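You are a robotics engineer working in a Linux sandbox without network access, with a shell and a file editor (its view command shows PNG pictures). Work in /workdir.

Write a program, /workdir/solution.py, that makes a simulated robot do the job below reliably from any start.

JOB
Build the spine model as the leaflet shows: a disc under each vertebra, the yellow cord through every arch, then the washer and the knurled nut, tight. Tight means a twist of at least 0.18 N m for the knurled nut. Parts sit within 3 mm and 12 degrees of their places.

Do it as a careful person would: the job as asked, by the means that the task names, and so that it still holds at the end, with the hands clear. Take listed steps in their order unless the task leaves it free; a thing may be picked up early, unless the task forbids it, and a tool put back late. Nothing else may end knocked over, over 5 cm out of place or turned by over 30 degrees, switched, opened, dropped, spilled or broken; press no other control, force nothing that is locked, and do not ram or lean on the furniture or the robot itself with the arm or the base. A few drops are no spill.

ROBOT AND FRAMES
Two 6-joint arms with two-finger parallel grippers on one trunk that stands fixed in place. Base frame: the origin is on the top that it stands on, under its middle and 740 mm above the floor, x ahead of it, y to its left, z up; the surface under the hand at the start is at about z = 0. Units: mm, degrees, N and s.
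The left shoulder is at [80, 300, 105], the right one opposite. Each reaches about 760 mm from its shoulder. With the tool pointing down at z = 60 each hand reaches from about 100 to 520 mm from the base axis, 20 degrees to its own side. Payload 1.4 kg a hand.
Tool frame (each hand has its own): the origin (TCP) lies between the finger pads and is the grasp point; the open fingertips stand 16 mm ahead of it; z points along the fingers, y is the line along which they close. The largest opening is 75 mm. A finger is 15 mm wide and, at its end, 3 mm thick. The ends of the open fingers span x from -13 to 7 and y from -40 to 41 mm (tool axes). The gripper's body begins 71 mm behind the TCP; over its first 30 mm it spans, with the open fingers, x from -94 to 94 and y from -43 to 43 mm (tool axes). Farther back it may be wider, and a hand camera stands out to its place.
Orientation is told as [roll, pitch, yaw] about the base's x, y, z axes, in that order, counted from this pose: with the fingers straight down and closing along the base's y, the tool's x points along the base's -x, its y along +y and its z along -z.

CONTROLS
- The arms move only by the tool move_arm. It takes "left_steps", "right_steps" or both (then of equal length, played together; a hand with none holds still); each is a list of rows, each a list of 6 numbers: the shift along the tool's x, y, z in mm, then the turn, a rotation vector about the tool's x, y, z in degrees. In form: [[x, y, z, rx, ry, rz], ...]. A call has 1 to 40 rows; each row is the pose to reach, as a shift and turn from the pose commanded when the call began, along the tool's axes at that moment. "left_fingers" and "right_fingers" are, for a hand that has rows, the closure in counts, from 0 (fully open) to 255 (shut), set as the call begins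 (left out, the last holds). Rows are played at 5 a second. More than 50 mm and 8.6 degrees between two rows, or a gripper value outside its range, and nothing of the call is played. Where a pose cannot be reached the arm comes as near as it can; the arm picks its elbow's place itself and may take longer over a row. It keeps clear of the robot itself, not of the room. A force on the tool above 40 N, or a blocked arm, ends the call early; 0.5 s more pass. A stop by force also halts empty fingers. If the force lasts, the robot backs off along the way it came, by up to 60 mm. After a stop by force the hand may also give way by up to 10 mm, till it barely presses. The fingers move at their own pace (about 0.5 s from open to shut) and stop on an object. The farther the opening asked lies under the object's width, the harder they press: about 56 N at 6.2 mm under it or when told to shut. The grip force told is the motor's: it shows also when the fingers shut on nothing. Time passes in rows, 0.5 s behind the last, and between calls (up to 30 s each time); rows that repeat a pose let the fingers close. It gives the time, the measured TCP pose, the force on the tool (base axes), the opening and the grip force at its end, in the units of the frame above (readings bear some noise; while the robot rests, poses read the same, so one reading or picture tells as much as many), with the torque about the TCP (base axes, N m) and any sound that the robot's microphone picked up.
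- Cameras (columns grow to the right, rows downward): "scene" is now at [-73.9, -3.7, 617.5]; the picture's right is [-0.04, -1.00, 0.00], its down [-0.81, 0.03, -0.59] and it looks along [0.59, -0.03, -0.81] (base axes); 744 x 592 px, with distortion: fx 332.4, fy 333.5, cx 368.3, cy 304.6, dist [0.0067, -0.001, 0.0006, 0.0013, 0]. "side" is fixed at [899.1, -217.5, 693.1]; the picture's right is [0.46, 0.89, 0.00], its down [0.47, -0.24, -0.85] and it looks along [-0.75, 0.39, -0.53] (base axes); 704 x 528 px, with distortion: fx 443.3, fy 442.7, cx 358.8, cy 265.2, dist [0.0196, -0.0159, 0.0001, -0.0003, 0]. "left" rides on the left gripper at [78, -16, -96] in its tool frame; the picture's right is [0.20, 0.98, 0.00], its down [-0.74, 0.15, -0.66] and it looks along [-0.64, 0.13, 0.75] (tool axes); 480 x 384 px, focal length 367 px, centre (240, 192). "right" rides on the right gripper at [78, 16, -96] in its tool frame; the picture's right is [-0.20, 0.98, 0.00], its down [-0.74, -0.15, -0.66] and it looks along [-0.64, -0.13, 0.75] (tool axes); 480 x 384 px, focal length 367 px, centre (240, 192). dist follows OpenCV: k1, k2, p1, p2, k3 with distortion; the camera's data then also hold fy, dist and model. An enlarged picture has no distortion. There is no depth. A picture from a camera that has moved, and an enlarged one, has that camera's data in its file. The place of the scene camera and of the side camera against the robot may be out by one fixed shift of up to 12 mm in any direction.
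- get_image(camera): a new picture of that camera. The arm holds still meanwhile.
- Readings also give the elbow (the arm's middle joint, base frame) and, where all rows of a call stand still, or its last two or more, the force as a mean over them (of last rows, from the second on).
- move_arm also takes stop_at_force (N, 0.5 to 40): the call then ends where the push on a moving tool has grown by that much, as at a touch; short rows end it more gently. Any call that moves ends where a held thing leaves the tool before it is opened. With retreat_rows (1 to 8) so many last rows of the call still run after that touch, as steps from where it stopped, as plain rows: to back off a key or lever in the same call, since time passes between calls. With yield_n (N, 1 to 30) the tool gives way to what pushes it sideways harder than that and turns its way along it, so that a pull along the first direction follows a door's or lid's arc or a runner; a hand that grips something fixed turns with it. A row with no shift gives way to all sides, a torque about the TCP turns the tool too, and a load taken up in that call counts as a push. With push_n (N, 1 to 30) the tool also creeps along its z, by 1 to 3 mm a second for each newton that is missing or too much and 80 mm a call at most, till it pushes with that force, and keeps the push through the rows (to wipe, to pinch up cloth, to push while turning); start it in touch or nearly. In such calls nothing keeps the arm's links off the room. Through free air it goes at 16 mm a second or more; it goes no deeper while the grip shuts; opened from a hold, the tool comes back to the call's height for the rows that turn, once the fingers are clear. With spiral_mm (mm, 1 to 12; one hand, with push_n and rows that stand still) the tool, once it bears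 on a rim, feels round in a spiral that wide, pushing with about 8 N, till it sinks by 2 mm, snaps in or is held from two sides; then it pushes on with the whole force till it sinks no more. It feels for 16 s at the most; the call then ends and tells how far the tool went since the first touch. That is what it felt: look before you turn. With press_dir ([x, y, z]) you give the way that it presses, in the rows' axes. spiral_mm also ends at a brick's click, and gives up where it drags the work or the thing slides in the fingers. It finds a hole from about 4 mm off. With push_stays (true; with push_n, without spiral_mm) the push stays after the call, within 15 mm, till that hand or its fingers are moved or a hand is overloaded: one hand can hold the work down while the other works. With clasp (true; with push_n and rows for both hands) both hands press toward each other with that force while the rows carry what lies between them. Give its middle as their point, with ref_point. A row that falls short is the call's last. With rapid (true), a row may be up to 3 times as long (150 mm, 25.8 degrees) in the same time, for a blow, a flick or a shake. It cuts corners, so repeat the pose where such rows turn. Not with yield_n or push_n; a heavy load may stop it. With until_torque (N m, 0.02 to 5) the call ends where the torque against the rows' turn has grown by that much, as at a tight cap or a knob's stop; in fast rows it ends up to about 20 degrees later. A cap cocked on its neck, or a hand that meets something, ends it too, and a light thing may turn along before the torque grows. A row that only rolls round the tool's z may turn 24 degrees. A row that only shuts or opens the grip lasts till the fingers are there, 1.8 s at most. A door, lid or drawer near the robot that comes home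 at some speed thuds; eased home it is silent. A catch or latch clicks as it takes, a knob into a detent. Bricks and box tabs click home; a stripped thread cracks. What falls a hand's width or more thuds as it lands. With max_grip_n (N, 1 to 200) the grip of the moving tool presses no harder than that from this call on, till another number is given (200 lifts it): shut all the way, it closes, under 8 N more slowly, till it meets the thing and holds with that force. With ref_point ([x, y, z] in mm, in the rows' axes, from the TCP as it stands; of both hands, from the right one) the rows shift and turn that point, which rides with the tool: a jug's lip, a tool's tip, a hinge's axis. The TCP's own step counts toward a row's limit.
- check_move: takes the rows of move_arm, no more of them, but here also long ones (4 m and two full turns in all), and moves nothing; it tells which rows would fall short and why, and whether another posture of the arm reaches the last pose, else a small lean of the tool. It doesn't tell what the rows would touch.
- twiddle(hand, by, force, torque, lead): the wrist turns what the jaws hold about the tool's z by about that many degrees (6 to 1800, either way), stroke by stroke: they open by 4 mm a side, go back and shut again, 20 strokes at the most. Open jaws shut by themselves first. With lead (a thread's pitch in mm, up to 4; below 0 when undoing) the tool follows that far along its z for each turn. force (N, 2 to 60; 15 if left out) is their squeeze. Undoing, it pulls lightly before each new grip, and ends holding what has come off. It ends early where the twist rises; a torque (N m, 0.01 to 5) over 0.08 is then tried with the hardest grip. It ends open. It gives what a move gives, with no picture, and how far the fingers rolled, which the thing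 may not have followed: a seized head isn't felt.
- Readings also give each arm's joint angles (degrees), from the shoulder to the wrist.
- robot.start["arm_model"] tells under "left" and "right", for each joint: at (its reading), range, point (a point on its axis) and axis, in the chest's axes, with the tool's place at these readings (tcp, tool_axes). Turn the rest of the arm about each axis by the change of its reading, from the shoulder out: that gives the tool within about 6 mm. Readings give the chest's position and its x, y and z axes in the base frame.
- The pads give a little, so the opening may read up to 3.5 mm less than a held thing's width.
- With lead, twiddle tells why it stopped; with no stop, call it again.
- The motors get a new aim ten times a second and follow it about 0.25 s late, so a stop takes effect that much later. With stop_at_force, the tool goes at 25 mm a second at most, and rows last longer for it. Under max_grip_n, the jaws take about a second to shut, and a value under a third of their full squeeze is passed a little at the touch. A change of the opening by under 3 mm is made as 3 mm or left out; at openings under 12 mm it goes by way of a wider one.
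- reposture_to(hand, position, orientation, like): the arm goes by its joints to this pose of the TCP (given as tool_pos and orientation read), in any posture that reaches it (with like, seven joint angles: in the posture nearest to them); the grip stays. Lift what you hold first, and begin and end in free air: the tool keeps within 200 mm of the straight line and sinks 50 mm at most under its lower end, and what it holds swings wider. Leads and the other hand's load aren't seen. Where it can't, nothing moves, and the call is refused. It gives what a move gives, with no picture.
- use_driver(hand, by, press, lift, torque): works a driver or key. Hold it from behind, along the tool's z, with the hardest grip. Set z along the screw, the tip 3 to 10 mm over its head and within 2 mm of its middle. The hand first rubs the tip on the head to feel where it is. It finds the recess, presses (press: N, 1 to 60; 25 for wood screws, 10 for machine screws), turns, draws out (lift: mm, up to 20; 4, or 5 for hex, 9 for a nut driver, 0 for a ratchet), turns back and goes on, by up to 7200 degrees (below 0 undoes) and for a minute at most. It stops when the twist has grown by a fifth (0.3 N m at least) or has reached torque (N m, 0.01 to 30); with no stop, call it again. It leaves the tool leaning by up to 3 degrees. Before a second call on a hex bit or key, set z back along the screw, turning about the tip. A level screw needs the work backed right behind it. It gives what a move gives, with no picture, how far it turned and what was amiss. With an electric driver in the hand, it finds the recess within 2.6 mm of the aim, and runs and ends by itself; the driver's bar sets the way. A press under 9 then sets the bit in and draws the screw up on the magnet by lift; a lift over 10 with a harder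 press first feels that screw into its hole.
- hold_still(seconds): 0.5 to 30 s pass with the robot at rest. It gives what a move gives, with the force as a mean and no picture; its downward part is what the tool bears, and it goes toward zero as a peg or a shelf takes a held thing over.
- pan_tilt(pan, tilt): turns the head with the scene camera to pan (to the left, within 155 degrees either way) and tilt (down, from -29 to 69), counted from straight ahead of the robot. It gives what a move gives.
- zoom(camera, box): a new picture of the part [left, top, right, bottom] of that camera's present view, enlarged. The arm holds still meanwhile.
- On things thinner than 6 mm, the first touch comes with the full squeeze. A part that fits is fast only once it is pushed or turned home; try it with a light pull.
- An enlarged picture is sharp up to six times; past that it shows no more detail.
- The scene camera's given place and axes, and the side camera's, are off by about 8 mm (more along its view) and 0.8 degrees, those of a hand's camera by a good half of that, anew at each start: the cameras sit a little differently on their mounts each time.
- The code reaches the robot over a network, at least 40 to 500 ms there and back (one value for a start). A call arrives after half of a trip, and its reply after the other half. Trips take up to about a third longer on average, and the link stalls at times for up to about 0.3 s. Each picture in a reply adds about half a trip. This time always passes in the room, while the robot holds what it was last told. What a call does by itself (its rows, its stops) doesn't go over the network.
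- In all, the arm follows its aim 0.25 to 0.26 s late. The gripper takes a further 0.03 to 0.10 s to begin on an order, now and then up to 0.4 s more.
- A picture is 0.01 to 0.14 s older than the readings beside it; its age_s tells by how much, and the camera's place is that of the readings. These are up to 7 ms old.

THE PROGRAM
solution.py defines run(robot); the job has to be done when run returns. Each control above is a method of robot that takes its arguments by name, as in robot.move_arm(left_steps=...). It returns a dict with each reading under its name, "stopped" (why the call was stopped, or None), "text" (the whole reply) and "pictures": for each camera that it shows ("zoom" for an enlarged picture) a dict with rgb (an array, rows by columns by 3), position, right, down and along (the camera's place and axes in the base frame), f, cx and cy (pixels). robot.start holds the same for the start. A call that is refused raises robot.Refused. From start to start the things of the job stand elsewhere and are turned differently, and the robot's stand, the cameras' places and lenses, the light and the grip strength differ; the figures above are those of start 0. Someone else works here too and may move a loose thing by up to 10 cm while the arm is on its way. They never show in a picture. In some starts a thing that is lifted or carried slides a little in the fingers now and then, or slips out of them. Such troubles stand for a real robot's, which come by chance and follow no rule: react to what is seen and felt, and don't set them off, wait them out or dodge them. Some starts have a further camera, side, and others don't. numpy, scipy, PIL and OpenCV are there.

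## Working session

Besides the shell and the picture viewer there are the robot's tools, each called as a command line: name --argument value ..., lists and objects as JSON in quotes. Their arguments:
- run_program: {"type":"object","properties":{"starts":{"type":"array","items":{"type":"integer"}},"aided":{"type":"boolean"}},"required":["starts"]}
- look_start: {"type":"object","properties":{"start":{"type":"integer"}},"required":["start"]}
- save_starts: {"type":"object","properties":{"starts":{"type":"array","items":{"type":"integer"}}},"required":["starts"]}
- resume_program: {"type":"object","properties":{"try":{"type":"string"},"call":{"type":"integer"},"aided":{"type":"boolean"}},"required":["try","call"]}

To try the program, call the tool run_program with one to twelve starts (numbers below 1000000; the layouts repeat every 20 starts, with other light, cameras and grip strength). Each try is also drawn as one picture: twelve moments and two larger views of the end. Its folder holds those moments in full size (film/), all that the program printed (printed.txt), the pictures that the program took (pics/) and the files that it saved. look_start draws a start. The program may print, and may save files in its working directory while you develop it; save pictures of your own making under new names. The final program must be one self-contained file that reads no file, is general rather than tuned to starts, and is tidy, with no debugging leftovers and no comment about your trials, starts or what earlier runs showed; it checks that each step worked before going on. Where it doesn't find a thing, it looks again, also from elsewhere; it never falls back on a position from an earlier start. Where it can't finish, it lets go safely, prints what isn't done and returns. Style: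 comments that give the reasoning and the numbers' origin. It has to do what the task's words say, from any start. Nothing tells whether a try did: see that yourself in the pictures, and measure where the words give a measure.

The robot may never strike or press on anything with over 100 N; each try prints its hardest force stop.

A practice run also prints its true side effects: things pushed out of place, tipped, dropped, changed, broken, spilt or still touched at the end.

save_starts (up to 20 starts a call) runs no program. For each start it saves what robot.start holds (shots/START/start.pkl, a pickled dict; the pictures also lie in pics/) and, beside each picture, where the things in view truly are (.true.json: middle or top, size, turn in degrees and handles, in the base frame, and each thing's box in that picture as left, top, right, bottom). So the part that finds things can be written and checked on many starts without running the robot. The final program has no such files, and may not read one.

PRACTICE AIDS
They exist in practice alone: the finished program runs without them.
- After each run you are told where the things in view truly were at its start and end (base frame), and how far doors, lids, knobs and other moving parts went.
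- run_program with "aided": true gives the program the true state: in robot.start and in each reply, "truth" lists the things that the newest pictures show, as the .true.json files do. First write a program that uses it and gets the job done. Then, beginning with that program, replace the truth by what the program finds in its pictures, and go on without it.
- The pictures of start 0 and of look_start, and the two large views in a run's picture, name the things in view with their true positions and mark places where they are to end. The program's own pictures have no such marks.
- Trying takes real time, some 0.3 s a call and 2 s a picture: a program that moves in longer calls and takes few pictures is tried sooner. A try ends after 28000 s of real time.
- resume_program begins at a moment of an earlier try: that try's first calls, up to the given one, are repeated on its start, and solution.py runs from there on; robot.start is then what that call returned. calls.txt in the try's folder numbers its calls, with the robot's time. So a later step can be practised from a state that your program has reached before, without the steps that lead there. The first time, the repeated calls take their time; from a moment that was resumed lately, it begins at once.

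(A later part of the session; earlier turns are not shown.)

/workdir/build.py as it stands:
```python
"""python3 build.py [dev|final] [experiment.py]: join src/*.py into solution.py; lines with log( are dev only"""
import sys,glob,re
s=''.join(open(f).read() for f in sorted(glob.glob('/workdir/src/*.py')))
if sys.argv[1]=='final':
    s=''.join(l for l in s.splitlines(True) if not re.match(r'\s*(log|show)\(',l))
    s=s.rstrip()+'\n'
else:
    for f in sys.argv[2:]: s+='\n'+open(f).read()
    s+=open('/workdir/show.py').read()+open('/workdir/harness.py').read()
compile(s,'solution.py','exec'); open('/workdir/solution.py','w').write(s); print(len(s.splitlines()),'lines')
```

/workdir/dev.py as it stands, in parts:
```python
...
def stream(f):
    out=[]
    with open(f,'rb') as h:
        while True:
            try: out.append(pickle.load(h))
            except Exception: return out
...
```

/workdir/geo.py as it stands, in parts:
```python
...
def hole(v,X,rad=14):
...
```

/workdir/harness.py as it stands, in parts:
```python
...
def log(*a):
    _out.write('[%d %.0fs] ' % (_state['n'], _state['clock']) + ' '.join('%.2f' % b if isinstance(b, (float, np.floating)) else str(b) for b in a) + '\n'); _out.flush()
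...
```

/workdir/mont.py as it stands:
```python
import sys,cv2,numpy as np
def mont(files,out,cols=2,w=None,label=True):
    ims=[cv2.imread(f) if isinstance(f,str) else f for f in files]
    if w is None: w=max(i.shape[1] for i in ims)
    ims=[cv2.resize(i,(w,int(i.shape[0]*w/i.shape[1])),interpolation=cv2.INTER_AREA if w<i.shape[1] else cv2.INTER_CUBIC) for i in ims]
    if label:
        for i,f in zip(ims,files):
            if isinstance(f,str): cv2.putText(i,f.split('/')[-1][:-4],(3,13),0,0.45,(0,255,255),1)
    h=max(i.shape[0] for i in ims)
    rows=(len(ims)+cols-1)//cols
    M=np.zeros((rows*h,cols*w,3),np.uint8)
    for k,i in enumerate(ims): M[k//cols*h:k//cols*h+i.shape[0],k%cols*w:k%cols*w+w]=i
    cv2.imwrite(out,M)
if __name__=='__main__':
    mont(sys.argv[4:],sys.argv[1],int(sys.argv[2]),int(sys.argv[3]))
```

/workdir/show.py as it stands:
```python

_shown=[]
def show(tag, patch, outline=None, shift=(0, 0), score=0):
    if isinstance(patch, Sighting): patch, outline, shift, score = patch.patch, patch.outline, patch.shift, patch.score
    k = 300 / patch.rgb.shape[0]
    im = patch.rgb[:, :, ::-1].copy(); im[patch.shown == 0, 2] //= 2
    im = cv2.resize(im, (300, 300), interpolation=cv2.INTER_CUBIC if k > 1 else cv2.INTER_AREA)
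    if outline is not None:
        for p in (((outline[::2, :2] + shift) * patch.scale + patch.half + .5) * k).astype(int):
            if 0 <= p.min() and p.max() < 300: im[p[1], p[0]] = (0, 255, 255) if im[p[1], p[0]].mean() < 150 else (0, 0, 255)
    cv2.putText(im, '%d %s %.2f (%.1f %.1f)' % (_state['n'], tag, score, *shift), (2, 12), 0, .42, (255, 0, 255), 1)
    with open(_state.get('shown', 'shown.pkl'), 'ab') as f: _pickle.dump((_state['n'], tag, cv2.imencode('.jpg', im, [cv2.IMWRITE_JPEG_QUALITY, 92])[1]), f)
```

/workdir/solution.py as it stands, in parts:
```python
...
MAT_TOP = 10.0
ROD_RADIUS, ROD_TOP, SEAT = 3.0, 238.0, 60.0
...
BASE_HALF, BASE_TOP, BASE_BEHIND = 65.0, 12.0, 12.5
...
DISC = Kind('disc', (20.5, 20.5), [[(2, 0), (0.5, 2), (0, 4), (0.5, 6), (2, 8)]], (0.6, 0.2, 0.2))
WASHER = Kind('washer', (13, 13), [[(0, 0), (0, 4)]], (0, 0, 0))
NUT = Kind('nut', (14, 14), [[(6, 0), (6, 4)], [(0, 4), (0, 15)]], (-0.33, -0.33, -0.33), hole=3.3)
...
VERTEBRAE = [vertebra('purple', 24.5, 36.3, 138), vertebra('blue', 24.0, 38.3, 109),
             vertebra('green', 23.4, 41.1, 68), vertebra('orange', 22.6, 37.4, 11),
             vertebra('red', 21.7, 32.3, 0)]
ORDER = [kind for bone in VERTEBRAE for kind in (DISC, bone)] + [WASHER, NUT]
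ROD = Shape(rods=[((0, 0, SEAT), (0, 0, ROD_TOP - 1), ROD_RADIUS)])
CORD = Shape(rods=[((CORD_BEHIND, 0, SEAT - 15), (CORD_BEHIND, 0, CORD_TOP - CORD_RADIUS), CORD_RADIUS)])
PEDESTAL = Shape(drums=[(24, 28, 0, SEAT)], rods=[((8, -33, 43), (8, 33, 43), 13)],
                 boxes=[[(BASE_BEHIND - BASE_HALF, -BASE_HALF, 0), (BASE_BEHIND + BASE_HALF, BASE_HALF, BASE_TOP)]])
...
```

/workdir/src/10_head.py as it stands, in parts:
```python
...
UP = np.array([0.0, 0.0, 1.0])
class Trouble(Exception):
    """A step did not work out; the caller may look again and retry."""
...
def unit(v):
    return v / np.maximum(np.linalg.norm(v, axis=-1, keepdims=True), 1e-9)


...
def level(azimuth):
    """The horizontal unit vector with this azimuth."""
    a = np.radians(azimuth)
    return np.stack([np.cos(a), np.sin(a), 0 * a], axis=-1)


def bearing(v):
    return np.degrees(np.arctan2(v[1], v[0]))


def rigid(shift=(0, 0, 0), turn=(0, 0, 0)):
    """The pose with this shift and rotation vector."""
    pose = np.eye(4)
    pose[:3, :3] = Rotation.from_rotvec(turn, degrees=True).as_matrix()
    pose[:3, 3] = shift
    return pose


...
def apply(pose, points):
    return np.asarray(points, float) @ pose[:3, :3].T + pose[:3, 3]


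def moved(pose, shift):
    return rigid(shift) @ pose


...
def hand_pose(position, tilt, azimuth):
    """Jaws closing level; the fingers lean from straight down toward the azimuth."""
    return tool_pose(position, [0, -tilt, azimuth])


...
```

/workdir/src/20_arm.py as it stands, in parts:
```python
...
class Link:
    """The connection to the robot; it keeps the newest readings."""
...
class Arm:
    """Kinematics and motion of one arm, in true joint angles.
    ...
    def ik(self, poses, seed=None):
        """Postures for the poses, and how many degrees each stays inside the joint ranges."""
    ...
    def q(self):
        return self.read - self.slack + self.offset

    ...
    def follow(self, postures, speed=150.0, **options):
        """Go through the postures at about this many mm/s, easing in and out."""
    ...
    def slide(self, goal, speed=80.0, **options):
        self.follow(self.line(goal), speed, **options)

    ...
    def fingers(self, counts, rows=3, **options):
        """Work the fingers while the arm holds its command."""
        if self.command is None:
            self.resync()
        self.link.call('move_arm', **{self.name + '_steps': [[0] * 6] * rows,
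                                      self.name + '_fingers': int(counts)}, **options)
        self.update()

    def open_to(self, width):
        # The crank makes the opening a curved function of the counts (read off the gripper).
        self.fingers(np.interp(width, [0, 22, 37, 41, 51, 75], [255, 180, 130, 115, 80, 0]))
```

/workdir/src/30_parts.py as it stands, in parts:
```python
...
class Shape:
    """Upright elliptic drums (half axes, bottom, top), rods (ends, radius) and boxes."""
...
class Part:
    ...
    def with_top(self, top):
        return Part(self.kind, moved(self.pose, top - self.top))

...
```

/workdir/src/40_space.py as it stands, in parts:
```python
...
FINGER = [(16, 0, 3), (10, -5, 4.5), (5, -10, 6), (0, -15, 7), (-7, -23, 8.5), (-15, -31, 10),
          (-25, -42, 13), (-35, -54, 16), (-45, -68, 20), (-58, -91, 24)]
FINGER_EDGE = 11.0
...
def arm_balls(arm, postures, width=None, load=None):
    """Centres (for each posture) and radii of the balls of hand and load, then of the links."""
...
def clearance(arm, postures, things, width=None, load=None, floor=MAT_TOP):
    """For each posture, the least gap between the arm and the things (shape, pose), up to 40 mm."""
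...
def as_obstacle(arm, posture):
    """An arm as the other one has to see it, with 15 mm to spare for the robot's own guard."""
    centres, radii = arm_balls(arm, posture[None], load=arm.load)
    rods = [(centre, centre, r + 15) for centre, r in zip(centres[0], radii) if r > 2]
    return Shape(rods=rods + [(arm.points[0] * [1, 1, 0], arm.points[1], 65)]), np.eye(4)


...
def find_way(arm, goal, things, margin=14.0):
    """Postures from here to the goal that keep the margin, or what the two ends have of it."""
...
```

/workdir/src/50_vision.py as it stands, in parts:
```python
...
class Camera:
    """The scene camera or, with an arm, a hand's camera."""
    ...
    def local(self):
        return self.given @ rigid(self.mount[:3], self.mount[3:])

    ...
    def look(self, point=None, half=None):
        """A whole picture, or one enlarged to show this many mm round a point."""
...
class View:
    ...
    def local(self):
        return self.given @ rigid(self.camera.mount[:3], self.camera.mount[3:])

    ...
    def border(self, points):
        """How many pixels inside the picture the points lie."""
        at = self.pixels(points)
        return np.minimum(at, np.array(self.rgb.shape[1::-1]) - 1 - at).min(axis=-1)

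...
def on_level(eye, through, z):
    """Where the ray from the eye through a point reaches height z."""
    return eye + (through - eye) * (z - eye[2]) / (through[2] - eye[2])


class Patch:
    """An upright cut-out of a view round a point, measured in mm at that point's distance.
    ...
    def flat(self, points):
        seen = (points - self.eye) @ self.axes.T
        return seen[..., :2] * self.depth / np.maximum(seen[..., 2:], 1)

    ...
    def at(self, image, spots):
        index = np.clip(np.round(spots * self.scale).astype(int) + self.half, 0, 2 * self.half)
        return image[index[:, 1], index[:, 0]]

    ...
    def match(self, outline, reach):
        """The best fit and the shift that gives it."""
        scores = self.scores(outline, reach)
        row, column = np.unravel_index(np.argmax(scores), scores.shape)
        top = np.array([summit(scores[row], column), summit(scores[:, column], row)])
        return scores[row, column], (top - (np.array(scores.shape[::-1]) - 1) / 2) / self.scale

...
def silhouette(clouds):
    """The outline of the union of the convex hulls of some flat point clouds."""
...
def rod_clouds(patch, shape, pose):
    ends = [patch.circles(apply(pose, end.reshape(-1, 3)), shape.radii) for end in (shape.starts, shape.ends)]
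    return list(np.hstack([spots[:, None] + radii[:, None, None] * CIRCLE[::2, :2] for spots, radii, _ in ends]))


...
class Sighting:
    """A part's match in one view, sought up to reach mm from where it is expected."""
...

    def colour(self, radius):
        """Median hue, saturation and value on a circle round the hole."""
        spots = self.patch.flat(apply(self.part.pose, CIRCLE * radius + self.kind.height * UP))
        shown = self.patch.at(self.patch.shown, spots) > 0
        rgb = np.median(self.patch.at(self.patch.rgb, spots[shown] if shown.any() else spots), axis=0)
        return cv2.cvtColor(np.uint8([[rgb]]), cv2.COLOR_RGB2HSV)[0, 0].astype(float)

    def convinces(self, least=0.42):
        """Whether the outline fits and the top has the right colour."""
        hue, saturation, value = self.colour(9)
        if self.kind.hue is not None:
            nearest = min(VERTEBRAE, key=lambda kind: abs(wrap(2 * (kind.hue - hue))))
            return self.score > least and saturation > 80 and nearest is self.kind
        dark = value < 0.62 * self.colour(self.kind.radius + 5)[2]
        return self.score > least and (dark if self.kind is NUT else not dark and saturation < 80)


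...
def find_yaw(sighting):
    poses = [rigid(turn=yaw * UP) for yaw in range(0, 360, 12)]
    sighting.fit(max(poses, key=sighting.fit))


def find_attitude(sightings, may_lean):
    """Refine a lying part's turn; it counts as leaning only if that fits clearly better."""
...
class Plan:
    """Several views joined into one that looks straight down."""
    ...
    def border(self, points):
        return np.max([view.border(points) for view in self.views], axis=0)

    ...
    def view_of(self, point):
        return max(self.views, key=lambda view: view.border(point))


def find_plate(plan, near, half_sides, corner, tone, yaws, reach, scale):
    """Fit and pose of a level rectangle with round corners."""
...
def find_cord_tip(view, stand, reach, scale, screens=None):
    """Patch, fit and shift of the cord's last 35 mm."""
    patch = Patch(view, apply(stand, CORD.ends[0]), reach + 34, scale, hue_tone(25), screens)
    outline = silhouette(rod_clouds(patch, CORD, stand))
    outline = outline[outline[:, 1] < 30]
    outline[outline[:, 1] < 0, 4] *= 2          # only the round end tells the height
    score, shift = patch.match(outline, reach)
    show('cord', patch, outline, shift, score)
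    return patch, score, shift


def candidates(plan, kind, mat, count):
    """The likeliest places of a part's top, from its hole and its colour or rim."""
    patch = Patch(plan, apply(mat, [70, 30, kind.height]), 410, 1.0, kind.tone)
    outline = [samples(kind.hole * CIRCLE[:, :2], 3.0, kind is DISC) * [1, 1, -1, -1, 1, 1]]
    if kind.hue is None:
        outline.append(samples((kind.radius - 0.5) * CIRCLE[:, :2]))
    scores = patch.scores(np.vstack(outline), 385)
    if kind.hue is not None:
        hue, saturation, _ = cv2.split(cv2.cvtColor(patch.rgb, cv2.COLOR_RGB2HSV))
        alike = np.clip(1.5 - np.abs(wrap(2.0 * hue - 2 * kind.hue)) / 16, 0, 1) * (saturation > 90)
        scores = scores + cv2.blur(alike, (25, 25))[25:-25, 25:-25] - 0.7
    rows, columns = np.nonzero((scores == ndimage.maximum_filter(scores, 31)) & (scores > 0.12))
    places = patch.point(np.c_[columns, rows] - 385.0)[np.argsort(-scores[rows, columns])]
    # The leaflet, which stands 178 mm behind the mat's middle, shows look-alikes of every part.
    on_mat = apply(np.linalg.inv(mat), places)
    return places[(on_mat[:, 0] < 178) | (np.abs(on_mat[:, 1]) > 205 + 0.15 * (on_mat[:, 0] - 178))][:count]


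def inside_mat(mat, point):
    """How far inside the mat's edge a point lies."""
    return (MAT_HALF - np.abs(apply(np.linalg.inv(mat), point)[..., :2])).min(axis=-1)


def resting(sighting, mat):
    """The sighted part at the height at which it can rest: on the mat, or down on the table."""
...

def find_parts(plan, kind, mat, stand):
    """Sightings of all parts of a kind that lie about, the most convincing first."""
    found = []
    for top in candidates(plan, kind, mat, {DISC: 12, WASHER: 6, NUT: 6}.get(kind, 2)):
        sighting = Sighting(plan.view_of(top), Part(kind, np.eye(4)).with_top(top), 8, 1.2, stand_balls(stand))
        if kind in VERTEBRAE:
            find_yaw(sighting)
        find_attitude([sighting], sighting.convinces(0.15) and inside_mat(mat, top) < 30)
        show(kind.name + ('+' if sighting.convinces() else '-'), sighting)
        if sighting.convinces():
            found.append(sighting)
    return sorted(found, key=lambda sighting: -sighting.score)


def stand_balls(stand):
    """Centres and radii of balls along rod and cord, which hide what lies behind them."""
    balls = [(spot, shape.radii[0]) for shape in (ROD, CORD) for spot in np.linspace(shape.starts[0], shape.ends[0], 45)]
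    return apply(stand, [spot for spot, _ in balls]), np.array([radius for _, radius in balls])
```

View /tmp/a.png

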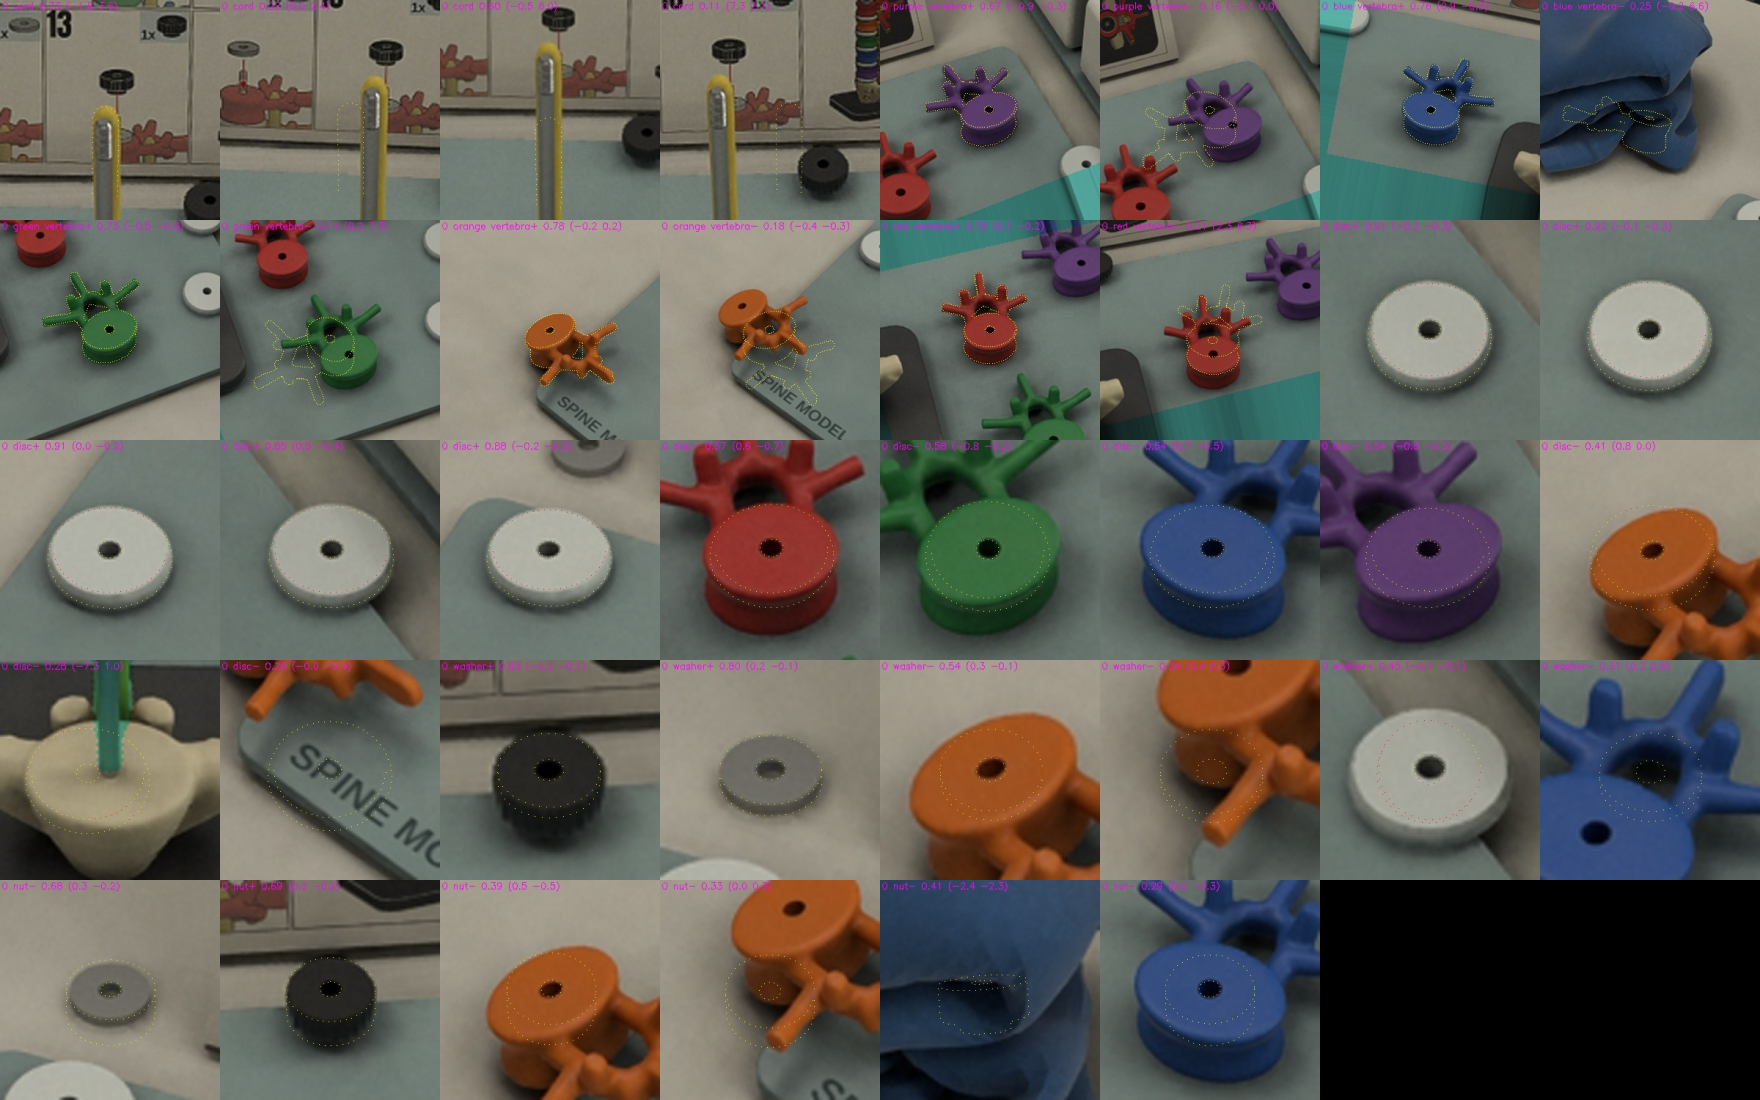

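```bash
cd /workdir/src && python3 - <<'E'
s=open('50_vision.py').read()
s=s.replace('''    def colour(self, radius):
        """Median hue, saturation and value on a circle round the hole."""''','''    def colour(self, radius, percentile=50):
        """Hue, saturation and value on a circle round the hole."""''')
s=s.replace("rgb = np.median(self.patch.at(self.patch.rgb, spots[shown] if shown.any() else spots), axis=0)","rgb = np.percentile(self.patch.at(self.patch.rgb, spots[shown] if shown.any() else spots), percentile, axis=0)")
s=s.replace("def convinces(self, least=0.42)","def convinces(self, least=0.5)")
s=s.replace("value < 0.62 * self.colour(self.kind.radius + 5)[2]","value < 0.52 * self.colour(self.kind.radius + 6, 80)[2]")
s=s.replace("205 + 0.15 * (on_mat","205 + 0.25 * (on_mat")
s=s.replace('''cord's last 35 mm."""
    patch = Patch(view, apply(stand, CORD.ends[0]), reach + 34,''','''cord's last 20 mm."""
    patch = Patch(view, apply(stand, CORD.ends[0]), reach + 18,''')
s=s.replace("outline[:, 1] < 30]","outline[:, 1] < 15]")
a=s.index('def find_parts'); b=s.index('def stand_balls')
s=s[:a]+'''def find_rod(view, stand, low, high, reach, scale, screens=None):
    """Patch, fit and sideways shift of the rod between two heights."""
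    patch = Patch(view, apply(stand, (low + high) / 2 * UP), max((high - low) / 2, reach + 5), scale,
                  np.zeros(3, np.float32), screens)
    outline = silhouette(rod_clouds(patch, Shape(rods=[(low * UP, high * UP, ROD_RADIUS)]), stand))
    outline = outline[np.abs(outline[:, 3]) < 0.1]
    score, shift = patch.match(outline, (reach, 0))
    show('rod', patch, outline, shift, score)
    return patch, score, shift


def find_fingertip(view, arm, side):
    """Patch, fit and shift of one fingertip of the hand that carries the camera."""
    inner = side * arm.width / 2
    patch = Patch(view, apply(arm.pose, [FINGER_EDGE, inner, 16]), 30, 3.0, NUT.tone)
    corners = [(x, inner + side * y, z) for z, flare, thick in FINGER[:6] for x in (flare, FINGER_EDGE) for y in (0, thick)]
    outline = silhouette([patch.flat(apply(arm.pose, corners))])
    outline = outline[np.linalg.norm(outline[:, :2], axis=1) < 14]
    score, shift = patch.match(outline, 14)
    show('tip', patch, outline, shift, score)
    return patch, score, shift


'''+s[b:]
s=s.replace("def candidates(plan, kind, mat, count):","def candidates(plan, kind, mat):").replace("(on_mat[:, 0] - 178))][:count]","(on_mat[:, 0] - 178))]")
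open('50_vision.py','w').write(s)
E
cat > 60_calibration.py <<'E'

# ------------------------------------------------------------- calibration

class Landmark:
    """A point whose place the calibration may change by about doubt (x, y, z)."""

    def __init__(self, place, doubt):
        self.first, self.doubt, self.change = place, np.array(doubt, float), np.zeros(3)

    @property
    def place(self):
        return self.first + self.change


class Calibration:
    """Fits joint offsets, camera mounts and landmarks so that all lines of sight agree."""

    def __init__(self, cameras):
        self.cameras, self.sights, self.fingertips = cameras, [], []

    @staticmethod
    def across(patch, shift):
        """Two directions square to the line of sight, in the camera's axes."""
        ray = unit(patch.point(shift) - patch.eye)
        right = unit(np.cross(ray, UP))
        return np.array([right, np.cross(ray, right)]) @ patch.view.pose[:3, :3]

    def note(self, patch, shift, landmark, ways=2):
        """The patch's centre, which is fixed to the landmark, was seen shifted by this much."""
        self.sights.append((patch.view, self.across(patch, shift)[:ways], landmark, patch.centre - landmark.place))

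    def note_fingertip(self, patch, shift):
        spot = apply(np.linalg.inv(patch.view.camera.arm.pose), patch.centre)
        self.fingertips.append((patch.view, self.across(patch, shift), spot))

    def solve(self):
        # The doubts of joints and mounts are those of the robot's description.
        unknowns = [(camera.arm.offset, np.full(6, 2.5)) for camera in self.cameras if camera.arm]
        unknowns += [(camera.mount, np.array([5, 5, 7, .4, .4, .4]) * (1 if camera.arm else 2)) for camera in self.cameras]
        unknowns += [(mark.change, mark.doubt) for mark in dict.fromkeys(sight[2] for sight in self.sights)]
        views = list(dict.fromkeys(sight[0] for sight in self.sights))
        cuts = np.cumsum([len(doubt) for _, doubt in unknowns])[:-1]

        def misses(x):
            for (value, doubt), share in zip(unknowns, np.split(x, cuts)):
                value[:] = share * doubt
            poses = {view: view.pose for view in views}
            seen = [(across, poses[view], mark.place + extra) for view, across, mark, extra in self.sights]
            seen += [(across, view.local, spot) for view, across, spot in self.fingertips]
            # Play in the joints lets a line of sight stray by about 2 mrad; a false match counts little.
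            angles = np.concatenate([across @ unit((point - pose[:3, 3]) @ pose[:3, :3])
                                     for across, pose, point in seen]) / 0.002
            self.stray = np.median(np.abs(angles)) * 2
            return np.r_[angles / (1 + (angles / 3) ** 2) ** 0.3, x]

        start = np.concatenate([value / doubt for value, doubt in unknowns])
        misses(least_squares(misses, start, method='lm', ftol=1e-4, max_nfev=15 * len(start)).x)

E
cat > 70_bench.py <<'E'

# --------------------------------------------------------------- the bench

POST = Shape(rods=[((0, 0, 0), (0, 0, 50), 55), ((0, 0, 50), (-60, 0, 600), 40)])
# In the mat's frame: the leaflet leans back behind it, equipment stands right of it, a cloth lies left.
LEAFLET, LEAFLET_POSE = Shape(boxes=[[(0, -210, -80), (150, 210, 310)]]), rigid((168, 0, -MAT_TOP), (0, 20, 0))
NEIGHBOURS = Shape(boxes=[[(-160, -700, -10), (420, -292, 100)], [(40, 340, -10), (380, 620, 60)]])


class Bench:
    """What is known of the table, and the looking and travelling that keeps it known."""

    def __init__(self, robot):
        self.link = Link(robot)
        self.arms = [Arm(self.link, name) for name in ('left', 'right')]
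        self.scene = Camera(self.link, 'scene')
        self.eyes = {arm: Camera(self.link, arm.name, arm) for arm in self.arms}
        self.mat = self.stand = None
        self.loose, self.stack = [], []

    def other(self, arm):
        return self.arms[arm is self.arms[0]]

    def things(self, arm, but=()):
        """All that this arm has to keep clear of, but for some parts or shapes."""
        things = [(POST, np.eye(4)), (LEAFLET, self.mat @ LEAFLET_POSE), (NEIGHBOURS, self.mat)]
        things += [(shape, self.stand) for shape in (ROD, CORD, PEDESTAL) if shape not in but]
        things += [(part.kind.shape, part.pose) for part in self.loose + self.stack if part not in but]
        other = self.other(arm)
        return things if other in but else things + [as_obstacle(other, other.q)]

    def screens(self, with_stand=True):
        """Balls that stand for what may hide a part from a camera."""
        balls = [(centres[0], radii) for centres, radii in (arm_balls(arm, arm.q[None]) for arm in self.arms)]
        balls += [stand_balls(self.stand)] * with_stand
        return np.vstack([centres for centres, _ in balls]), np.concatenate([radii for _, radii in balls])

    def rest(self, arm):
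        """A posture swung outward and high, clear of the mat and of the scene camera's view of it."""
        azimuth = 55 * arm.side
        return arm.ik(hand_pose(arm.points[0] * [1, 1, 0] + 230 * level(azimuth) + 260 * UP, 45, azimuth))[0]

    def go(self, arm, posture, margin=14.0):
        """Travel to a posture; the other arm makes way if need be."""
        other = self.other(arm)
        if clearance(arm, posture[None], [as_obstacle(other, other.q)], load=arm.load, floor=-99)[0] < margin:
            other.follow(find_way(other, self.rest(other), self.things(other), margin))
        if np.abs(posture - arm.q).max() > 0.5:
            arm.follow(find_way(arm, posture, self.things(arm), margin), 120 if arm.load else 170)

    def vantages(self, arm, point, wishes, margin=20.0, but=()):
        """Those postures that are free and from which the hand's camera sees a point.

        A wish is (distance, tilt, azimuth, dip); dip is the angle by which the point is to
        appear under the fingertips.
        """
        eye = self.eyes[arm].local[:3, 3]
        poses = []
        for distance, tilt, azimuth, dip in wishes:
            ray = apply(rigid(turn=(0, dip, 0)), unit([FINGER_EDGE, 0, 16] - eye))
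            poses.append(hand_pose(point, tilt, azimuth) @ rigid(-eye - distance * ray))
        postures, room = arm.ik(np.array(poses))
        postures = postures[room > 4]
        if len(postures):
            postures = postures[clearance(arm, postures, self.things(arm, but), load=arm.load) >= margin]
        return postures

    def get_ready(self):
        """Raise and swing out both arms, then find the mat and the stand."""
        for arm in self.arms:
            arm.slide(hand_pose(arm.pose[:3, 3] + [-20, 0, 70], 25, 0))
            arm.follow([self.rest(arm)])
        plan = self.overview()
        score, self.mat = find_plate(plan, (330, 10, MAT_TOP), MAT_HALF, 12, (-2, 1, 1), range(-25, 26), 130, 0.4)
        # The base's dark front wall lengthens it in the picture, so it is sought at half its height.
        fit, base = find_plate(plan, apply(self.mat, BASE_TOP / 2 * UP), (BASE_HALF + 1, BASE_HALF + 1), 20,
                               NUT.tone, range(-45, 45, 3), 200, 0.6)
        log('mat', score, self.mat[:3, 3], bearing(self.mat[:3, 0]), 'base', fit, base[:3, 3])
        view = self.scene.look(base[:3, 3] + 200 * UP, 90)
        ways = [base @ rigid(turn=yaw * UP) @ rigid((-BASE_BEHIND, 0, -BASE_TOP / 2)) for yaw in (0, 90, 180, 270)]
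        fits = [find_cord_tip(view, stand, 10, 1.5)[1] for stand in ways]
        log('cord', np.array(fits))
        if min(score, fit, max(fits)) < 0.25:
            raise Trouble('the mat with the stand on it is not to be seen')
        self.stand = ways[np.argmax(fits)]
        return plan, view

    def overview(self):
        """Six enlargements by the scene camera that cover all that the arms can reach ahead."""
        return Plan([self.scene.look([x, y, MAT_TOP], 150) for x in (250, 520) for y in (-240, 20, 280)])

    def survey(self, plan):
        """Look in a plan for the parts that are neither stacked nor known; gives the new sightings."""
        found = {}
        for kind in VERTEBRAE + [DISC, NUT, WASHER]:
            placed = self.loose + self.stack + [arm.load[0] for arm in self.arms if arm.load]
            missing = ORDER.count(kind) - sum(part.kind is kind for part in placed)
            taken = np.array([part.place for part in self.loose] + [self.stand[:3, 3]])
            tops = candidates(plan, kind, self.mat) if missing else []
            tops = [top for top in tops if np.linalg.norm((taken - top)[:, :2], axis=1).min() > 26]
            sightings = []
            for top in tops[:missing + 3]:
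                sighting = Sighting(plan.view_of(top), Part(kind, np.eye(4)).with_top(top), 8, 1.2, self.screens())
                if kind in VERTEBRAE:
                    find_yaw(sighting)
                if sighting.convinces(0.15):
                    find_attitude([sighting], sighting.score < 0.55 or inside_mat(self.mat, top) < 25)
                show(kind.name + ('+' if sighting.convinces() else '-'), sighting)
                sightings += [sighting] * bool(sighting.convinces())
                if sum(sighting.score > 0.62 for sighting in sightings) == missing:
                    break
            for sighting in sorted(sightings, key=lambda s: -s.score)[:missing]:
                self.loose.append(resting(sighting, self.mat))
                found[self.loose[-1]] = sighting
                log('found', kind.name, sighting.score, self.loose[-1].place, self.loose[-1].yaw, self.loose[-1].slope)
        return found

    def calibrate(self, sightings, cord_view):
        """Look at the parts and the stand from many postures, and fit arms and cameras to that."""
        fit = Calibration([self.scene, *self.eyes.values()])
        marks = {part: Landmark(part.top, (15, 15, 0.3 if inside_mat(self.mat, part.place) > 25 else 6))
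                 for part in sightings}
        cord = Landmark(apply(self.stand, CORD.ends[0]), (15, 15, 1.0))
        rod = Landmark(self.stand[:3, 3].copy(), (15, 15, 1.0))
        for part, sighting in sightings.items():
            fit.sights.append((sighting.patch.view, fit.across(sighting.patch, sighting.shift), marks[part], 0))
        from_scene, mat_seen = list(fit.sights), np.linalg.inv(self.scene.pose) @ self.mat

        def measure(view, screens, reach, scale):
            screens = apply(view.pose, screens[0]), screens[1]
            for part, mark in marks.items():
                if view.camera.arm and view.border(mark.place) > 8:
                    sighting = Sighting(view, part.with_top(mark.place), reach, scale, screens)
                    if sighting.shown > 0.75 and sighting.convinces():
                        fit.note(sighting.patch, sighting.shift, mark)
            if view.border(cord.place) > 8:
                stand = moved(self.stand, cord.place - apply(self.stand, CORD.ends[0]))
                patch, score, shift = find_cord_tip(view, stand, reach, scale * 1.5, screens)
                if score > 0.55:
                    fit.note(patch, shift, cord)

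        views = [(cord_view, (np.zeros((0, 3)), np.zeros(0)))]
        measure(*views[0], 10, 1.0)
        for arm in self.arms:
            for count, (point, wishes) in enumerate(self.calibration_looks(arm)):
                # Until a few looks are in, the hand may be 25 mm from where it is thought to be.
                margin = 35 if count < 3 else 22
                postures = self.vantages(arm, point, wishes, margin)
                if not len(postures):
                    log('no vantage', count)
                    continue
                self.go(arm, postures[0], margin)
                view = self.eyes[arm].look()
                if not any(tip[0].camera.arm is arm for tip in fit.fingertips):
                    self.measure_fingertips(arm, fit)
                centres, radii = arm_balls(arm, arm.q[None])
                views.append((view, (apply(np.linalg.inv(view.pose), centres[0]), radii)))
                measure(*views[-1], 45 if count < 2 else 20, 0.8)
                fit.solve()
                log('cal', count, arm.pose[:3, 3], len(fit.sights), fit.stray, arm.offset, self.eyes[arm].mount)
            self.go(arm, self.rest(arm))
        # With all roughly right, every picture is measured anew and finely, now the rod too.
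        fit.sights = from_scene
        rod.change[:2] = cord.change[:2]
        for view, screens in views:
            measure(view, screens, 5, 1.6)
            for low in (SEAT + 10, ROD_TOP - 70):
                if view.camera.arm and view.border(rod.place + np.outer([low, low + 50], UP)).min() > 10:
                    patch, score, shift = find_rod(view, rigid(rod.place), low, low + 50, 6, 2.5,
                                                   (apply(view.pose, screens[0]), screens[1]))
                    if score > 0.55:
                        fit.note(patch, shift, rod, ways=1)
        fit.solve()
        log('cal', len(fit.sights), fit.stray, *[(a.offset, self.eyes[a].mount) for a in self.arms], self.scene.mount)
        log('rod', rod.place, 'cord', cord.place - rod.place, bearing(cord.place - rod.place))
        self.fit = fit
        if fit.stray > 4 or min(sum(sight[0].camera.arm is arm for sight in fit.sights) for arm in self.arms) < 12:
            raise Trouble('the arms could not be calibrated')
        self.stand = rigid([*rod.place[:2], MAT_TOP], bearing(cord.place - rod.place) * UP)
        mat = self.scene.pose @ mat_seen
        self.mat = rigid(on_level(self.scene.pose[:3, 3], mat[:3, 3], MAT_TOP), bearing(mat[:3, 0]) * UP)
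        for part, mark in marks.items():
            part.pose = part.with_top(mark.place).pose

    def calibration_looks(self, arm):
        """Points and wishes for looks that spread over the postures which the job needs."""
        foot = self.stand[:3, 3]
        ahead = bearing(foot - arm.points[0])
        near = apply(self.mat, [0, 140 * arm.side, 0])
        looks = [(foot + 100 * UP, 310, 30, ahead + swing * arm.side) for swing in (0, -25, 35)]
        looks += [(near, 260, tilt, azimuth * arm.side) for tilt, azimuth in ((5, 10), (0, -100), (30, -30), (42, -50))]
        looks += [(foot + 190 * UP, 215, 45, ahead + swing * arm.side) for swing in (-35, 0, 35)]
        return [(point, [(distance + more, tilt + lean, azimuth, dip) for dip in (0, 10, 18)
                         for more in (0, 30, -25) for lean in (0, 8)]) for point, distance, tilt, azimuth in looks]

    def measure_fingertips(self, arm, fit):
        """The fingertips, seen at two openings, tie the camera to the fingers."""
        for width in (22, 75):
            arm.open_to(width)
            for side in (-1, 1):
                view = self.eyes[arm].look(apply(arm.pose, [4, side * width / 2, 10]), 22)
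                patch, score, shift = find_fingertip(view, arm, side)
                if score > 0.4:
                    fit.note_fingertip(patch, shift)
        fit.solve()

E
cd /workdir; cat > x2.py <<'E'
def run(robot):
    global b
    b=Bench(robot); plan,view=b.get_ready(); b.calibrate(b.survey(plan),view)
E
python3 build.py dev x2.py
```

```text
1246 lines
```

run_program --starts '[3]'

```text
start 3: the program ran to its end; ended at 120 s after 63 calls; force stops 0; side effects: none; picture: runs/011_start3/film.png
truly, at the start (base frame, mm): spine stand middle [294.0, 6.0, 129.0], turned -82.0 degrees; spinal disc middle [267.0, 107.0, 14.0], turned 101.0 degrees; purple vertebra middle [431.0, -187.0, 22.0], turned -72.0 degrees; spinal disc middle [311.0, 236.0, 14.0], turned -82.0 degrees; blue vertebra middle [351.0, 136.0, 22.0], turned -92.0 degrees; spinal disc middle [434.0, 169.0, 14.0], turned 12.0 degrees; green vertebra middle [263.0, -139.0, 22.0], turned -77.0 degrees; spinal disc middle [235.0, -239.0, 14.0], turned -82.0 degrees; orange vertebra middle [215.0, 206.0, 22.0], turned -90.0 degrees; spinal disc middle [324.0, -224.0, 14.0], turned -82.0 degrees; red vertebra middle [370.0, -109.0, 22.0], turned -88.0 degrees; thick washer middle [415.0, 99.0, 12.0], turned -82.0 degrees; knurled nut middle [435.0, -40.0, 18.0], turned -82.0 degrees; muscle stimulator middle [330.0, -374.0, 59.0], turned 6.0 degrees; blue shorts middle [455.0, 449.0, 33.0], its own corners (two of the hem, then the upper outer ends) [[507.0, 446.0, 1.0], [487.0, 564.0, 1.0], [378.0, 565.0, 5.0], [369.0, 414.0, 3.0]], the middle of its top edge [429.0, 525.0, 1.0], 19% lying open; green lead middle [468.0, -447.0, 13.0]
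truly, at the end (base frame, mm): spine stand middle [294.0, 6.0, 129.0], turned -82.0 degrees; spinal disc middle [267.0, 107.0, 14.0], turned 101.0 degrees; purple vertebra middle [431.0, -187.0, 22.0], turned -72.0 degrees; spinal disc middle [311.0, 236.0, 14.0], turned -82.0 degrees; blue vertebra middle [351.0, 136.0, 22.0], turned -92.0 degrees; spinal disc middle [434.0, 169.0, 14.0], turned 12.0 degrees; green vertebra middle [263.0, -139.0, 22.0], turned -77.0 degrees; spinal disc middle [235.0, -239.0, 14.0], turned -82.0 degrees; orange vertebra middle [215.0, 206.0, 22.0], turned -90.0 degrees; spinal disc middle [324.0, -224.0, 14.0], turned -82.0 degrees; red vertebra middle [370.0, -109.0, 22.0], turned -88.0 degrees; thick washer middle [415.0, 99.0, 12.0], turned -82.0 degrees; knurled nut middle [435.0, -40.0, 18.0], turned -82.0 degrees; green plug middle [241.0, -473.0, 17.0], turned 97.0 degrees; yellow plug middle [245.0, -504.0, 17.0], turned 97.0 degrees; black plug middle [248.0, -534.0, 17.0], turned 100.0 degrees
```

```bash
cd /workdir; grep -v trim runs/011_start3/out.txt | cut -c1-330
```

```text
[12 14s] mat 0.58 [315.51  18.17   9.98] 8.00 base 0.57 [305.21  11.62  15.97]
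[13 14s] cord [0.73 0.29 0.45 0.18]
[13 14s] found purple vertebra 0.67 [ 412.55 -196.29   10.  ] 18.00 0.00
[13 14s] found blue vertebra 0.75 [330.74 144.52  10.  ] -3.00 0.00
[13 14s] found green vertebra 0.72 [ 240.01 -142.62   10.  ] 12.00 0.00
[13 14s] found orange vertebra 0.78 [192.45 216.27  10.  ] -1.50 0.00
[13 14s] found red vertebra 0.75 [ 349.19 -108.25   10.  ] 1.50 0.00
[13 14s] found disc 0.92 [ 236.83 -239.67   10.  ] 0.00 0.00
[13 14s] found disc 0.92 [316.88 245.07  10.  ] 0.00 0.00
[13 14s] found disc 0.91 [ 328.06 -224.83   10.  ] 0.00 0.00
[13 14s] found disc 0.91 [271.3  115.23  10.  ] 0.00 0.00
[13 14s] found disc 0.88 [442.67 176.19  10.  ] 0.00 0.00
[13 14s] found nut 0.84 [442.53 -37.17  10.  ] 0.00 0.00
[13 14s] found washer 0.77 [423.36 104.73  10.  ] 0.00 0.00
[21 37s] cal 0 [179.25 123.44 211.67] 19 0.26 [-2.11  0.47 -0.62  2.05 -1.78 -1.88] [ 9.7   0.02 -3.93  0.14 -0.09 -0.1 ]
[23 41s] cal 1 [239.08 158.91 209.89] 25 0.98 [-2.47 -1.96  0.9   2.2  -2.39 -2.36] [ 9.6  -0.51 -3.71  0.01 -0.06  0.03]
[25 45s] cal 2 [186.02  24.99 239.49] 33 0.67 [-1.5  -1.1   0.03  2.66 -2.26 -1.09] [ 8.57 -0.47 -4.07  0.09  0.33  0.37]
[27 49s] cal 3 [235.24 134.03 125.83] 38 0.89 [-1.5  -0.63 -0.55  2.78 -2.4  -0.84] [ 9.01  0.13 -2.42  0.12  0.23 -0.2 ]
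[29 54s] cal 4 [301.53 212.36 132.16] 42 1.11 [-1.66 -0.19 -1.23  3.17 -2.29 -1.54] [ 8.88  0.85 -3.22  0.16  0.27 -0.56]
[31 58s] cal 5 [241.36 180.29 150.88] 45 1.23 [-1.67 -0.33 -0.97  3.01 -2.28 -1.7 ] [ 8.71  0.89 -3.45  0.13  0.35 -0.61]
[31 58s] no vantage 6
[33 62s] cal 7 [284.58  89.01 235.43] 48 1.15 [-1.67  0.44 -1.55  3.24 -2.17 -1.7 ] [ 8.51  0.63 -3.88 -0.03  0.43 -0.63]
[35 65s] cal 8 [238.64  68.43 235.84] 49 1.03 [-1.7   0.33 -1.36  3.15 -2.21 -1.7 ] [ 8.51  0.56 -4.09 -0.07  0.42 -0.63]
[37 68s] cal 9 [215.76  26.78 236.32] 50 1.01 [-1.69  0.34 -1.38  3.16 -2.2  -1.7 ] [ 8.5   0.57 -4.06 -0.07  0.42 -0.63]
[46 82s] cal 0 [178.38 -98.97 215.66] 57 1.03 [ 1.65 -0.2  -0.89  1.36 -0.28 -3.42] [ 1.68 -1.3  -2.12 -0.01  0.2  -0.76]
[48 86s] cal 1 [ 242.67 -132.66  212.26] 64 0.97 [ 0.3   1.2  -2.48  2.1  -1.42 -4.58] [ 1.49 -1.23 -2.36  0.    0.29 -0.77]
[48 86s] no vantage 2
[50 91s] cal 3 [273.63 -97.52 127.28] 68 1.28 [-0.43  0.72 -2.04  2.15 -1.51 -4.87] [-0.33 -1.21 -1.84 -0.04  1.02 -0.46]
[52 96s] cal 4 [ 330.12 -176.05  132.1 ] 72 1.24 [-0.08  0.89 -2.72  2.75 -1.44 -4.57] [ 0.69 -0.63 -1.23  0.19  0.56 -0.35]
[54 101s] cal 5 [ 232.58 -162.03   82.08] 76 1.32 [-0.23 -0.32 -0.77  1.58 -1.45 -4.99] [ 0.53 -0.79 -1.69 -0.07  0.56  0.2 ]
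[56 105s] cal 6 [ 265.07 -177.25  136.85] 81 1.26 [-0.34 -0.2  -0.94  1.64 -1.54 -5.07] [ 0.49 -0.83 -1.15 -0.04  0.58  0.15]
[58 108s] cal 7 [280.16 -71.27 236.29] 83 1.24 [-0.33 -0.25 -0.95  1.67 -1.54 -5.05] [ 0.49 -0.64 -1.13  0.03  0.57  0.17]
[60 111s] cal 8 [234.72 -46.92 238.25] 84 1.35 [-0.19  0.23 -1.28  1.77 -1.5  -4.93] [ 0.75 -1.05 -1.16 -0.15  0.48  0.11]
[62 115s] cal 9 [213.29  -5.45 237.06] 84 1.35 [-0.18  0.24 -1.29  1.77 -1.5  -4.93] [ 0.76 -1.06 -1.16 -0.15  0.48  0.11]
[63 120s] cal 103 1.37 (array([-0.91,  1.92, -2.71,  4.08, -2.08, -1.2 ]), array([ 8.41, -0.15, -2.68, -0.4 ,  0.49, -0.52])) (array([ 0.18,  0.72, -1.61,  1.83, -1.45, -4.5 ]), array([ 1.11, -1.64, -0.75, -0.32,  0.38, -0.2 ])) [17.91  1.78  5.65 -0.54 -1.14 -0.29]
[63 120s] rod [280.35   3.93   9.96] cord [ 30.29   3.25 211.4 ] 6.12
[63 120s] cpu 25.51
```

```bash
cd /workdir; wc -l src/*; cat > /tmp/f.py <<'E'
import sys,time; sys.path.insert(0,'/workdir')
from dev import *
L=stream('runs/011_start3/shown.pkl')
I=[i for n,t,i in L if t=='tip']+[i for n,t,i in L if t=='rod'][:16]+[i for n,t,i in L if t=='cord' and n>60][:8]
mont([cv2.imdecode(i,1) for i in I],'/tmp/a.png',8,230)
E
python3 /tmp/f.py
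```

```text
   80 src/10_head.py
  232 src/20_arm.py
  116 src/30_parts.py
  108 src/40_space.py
  401 src/50_vision.py
   58 src/60_calibration.py
  206 src/70_bench.py
 1201 total
```

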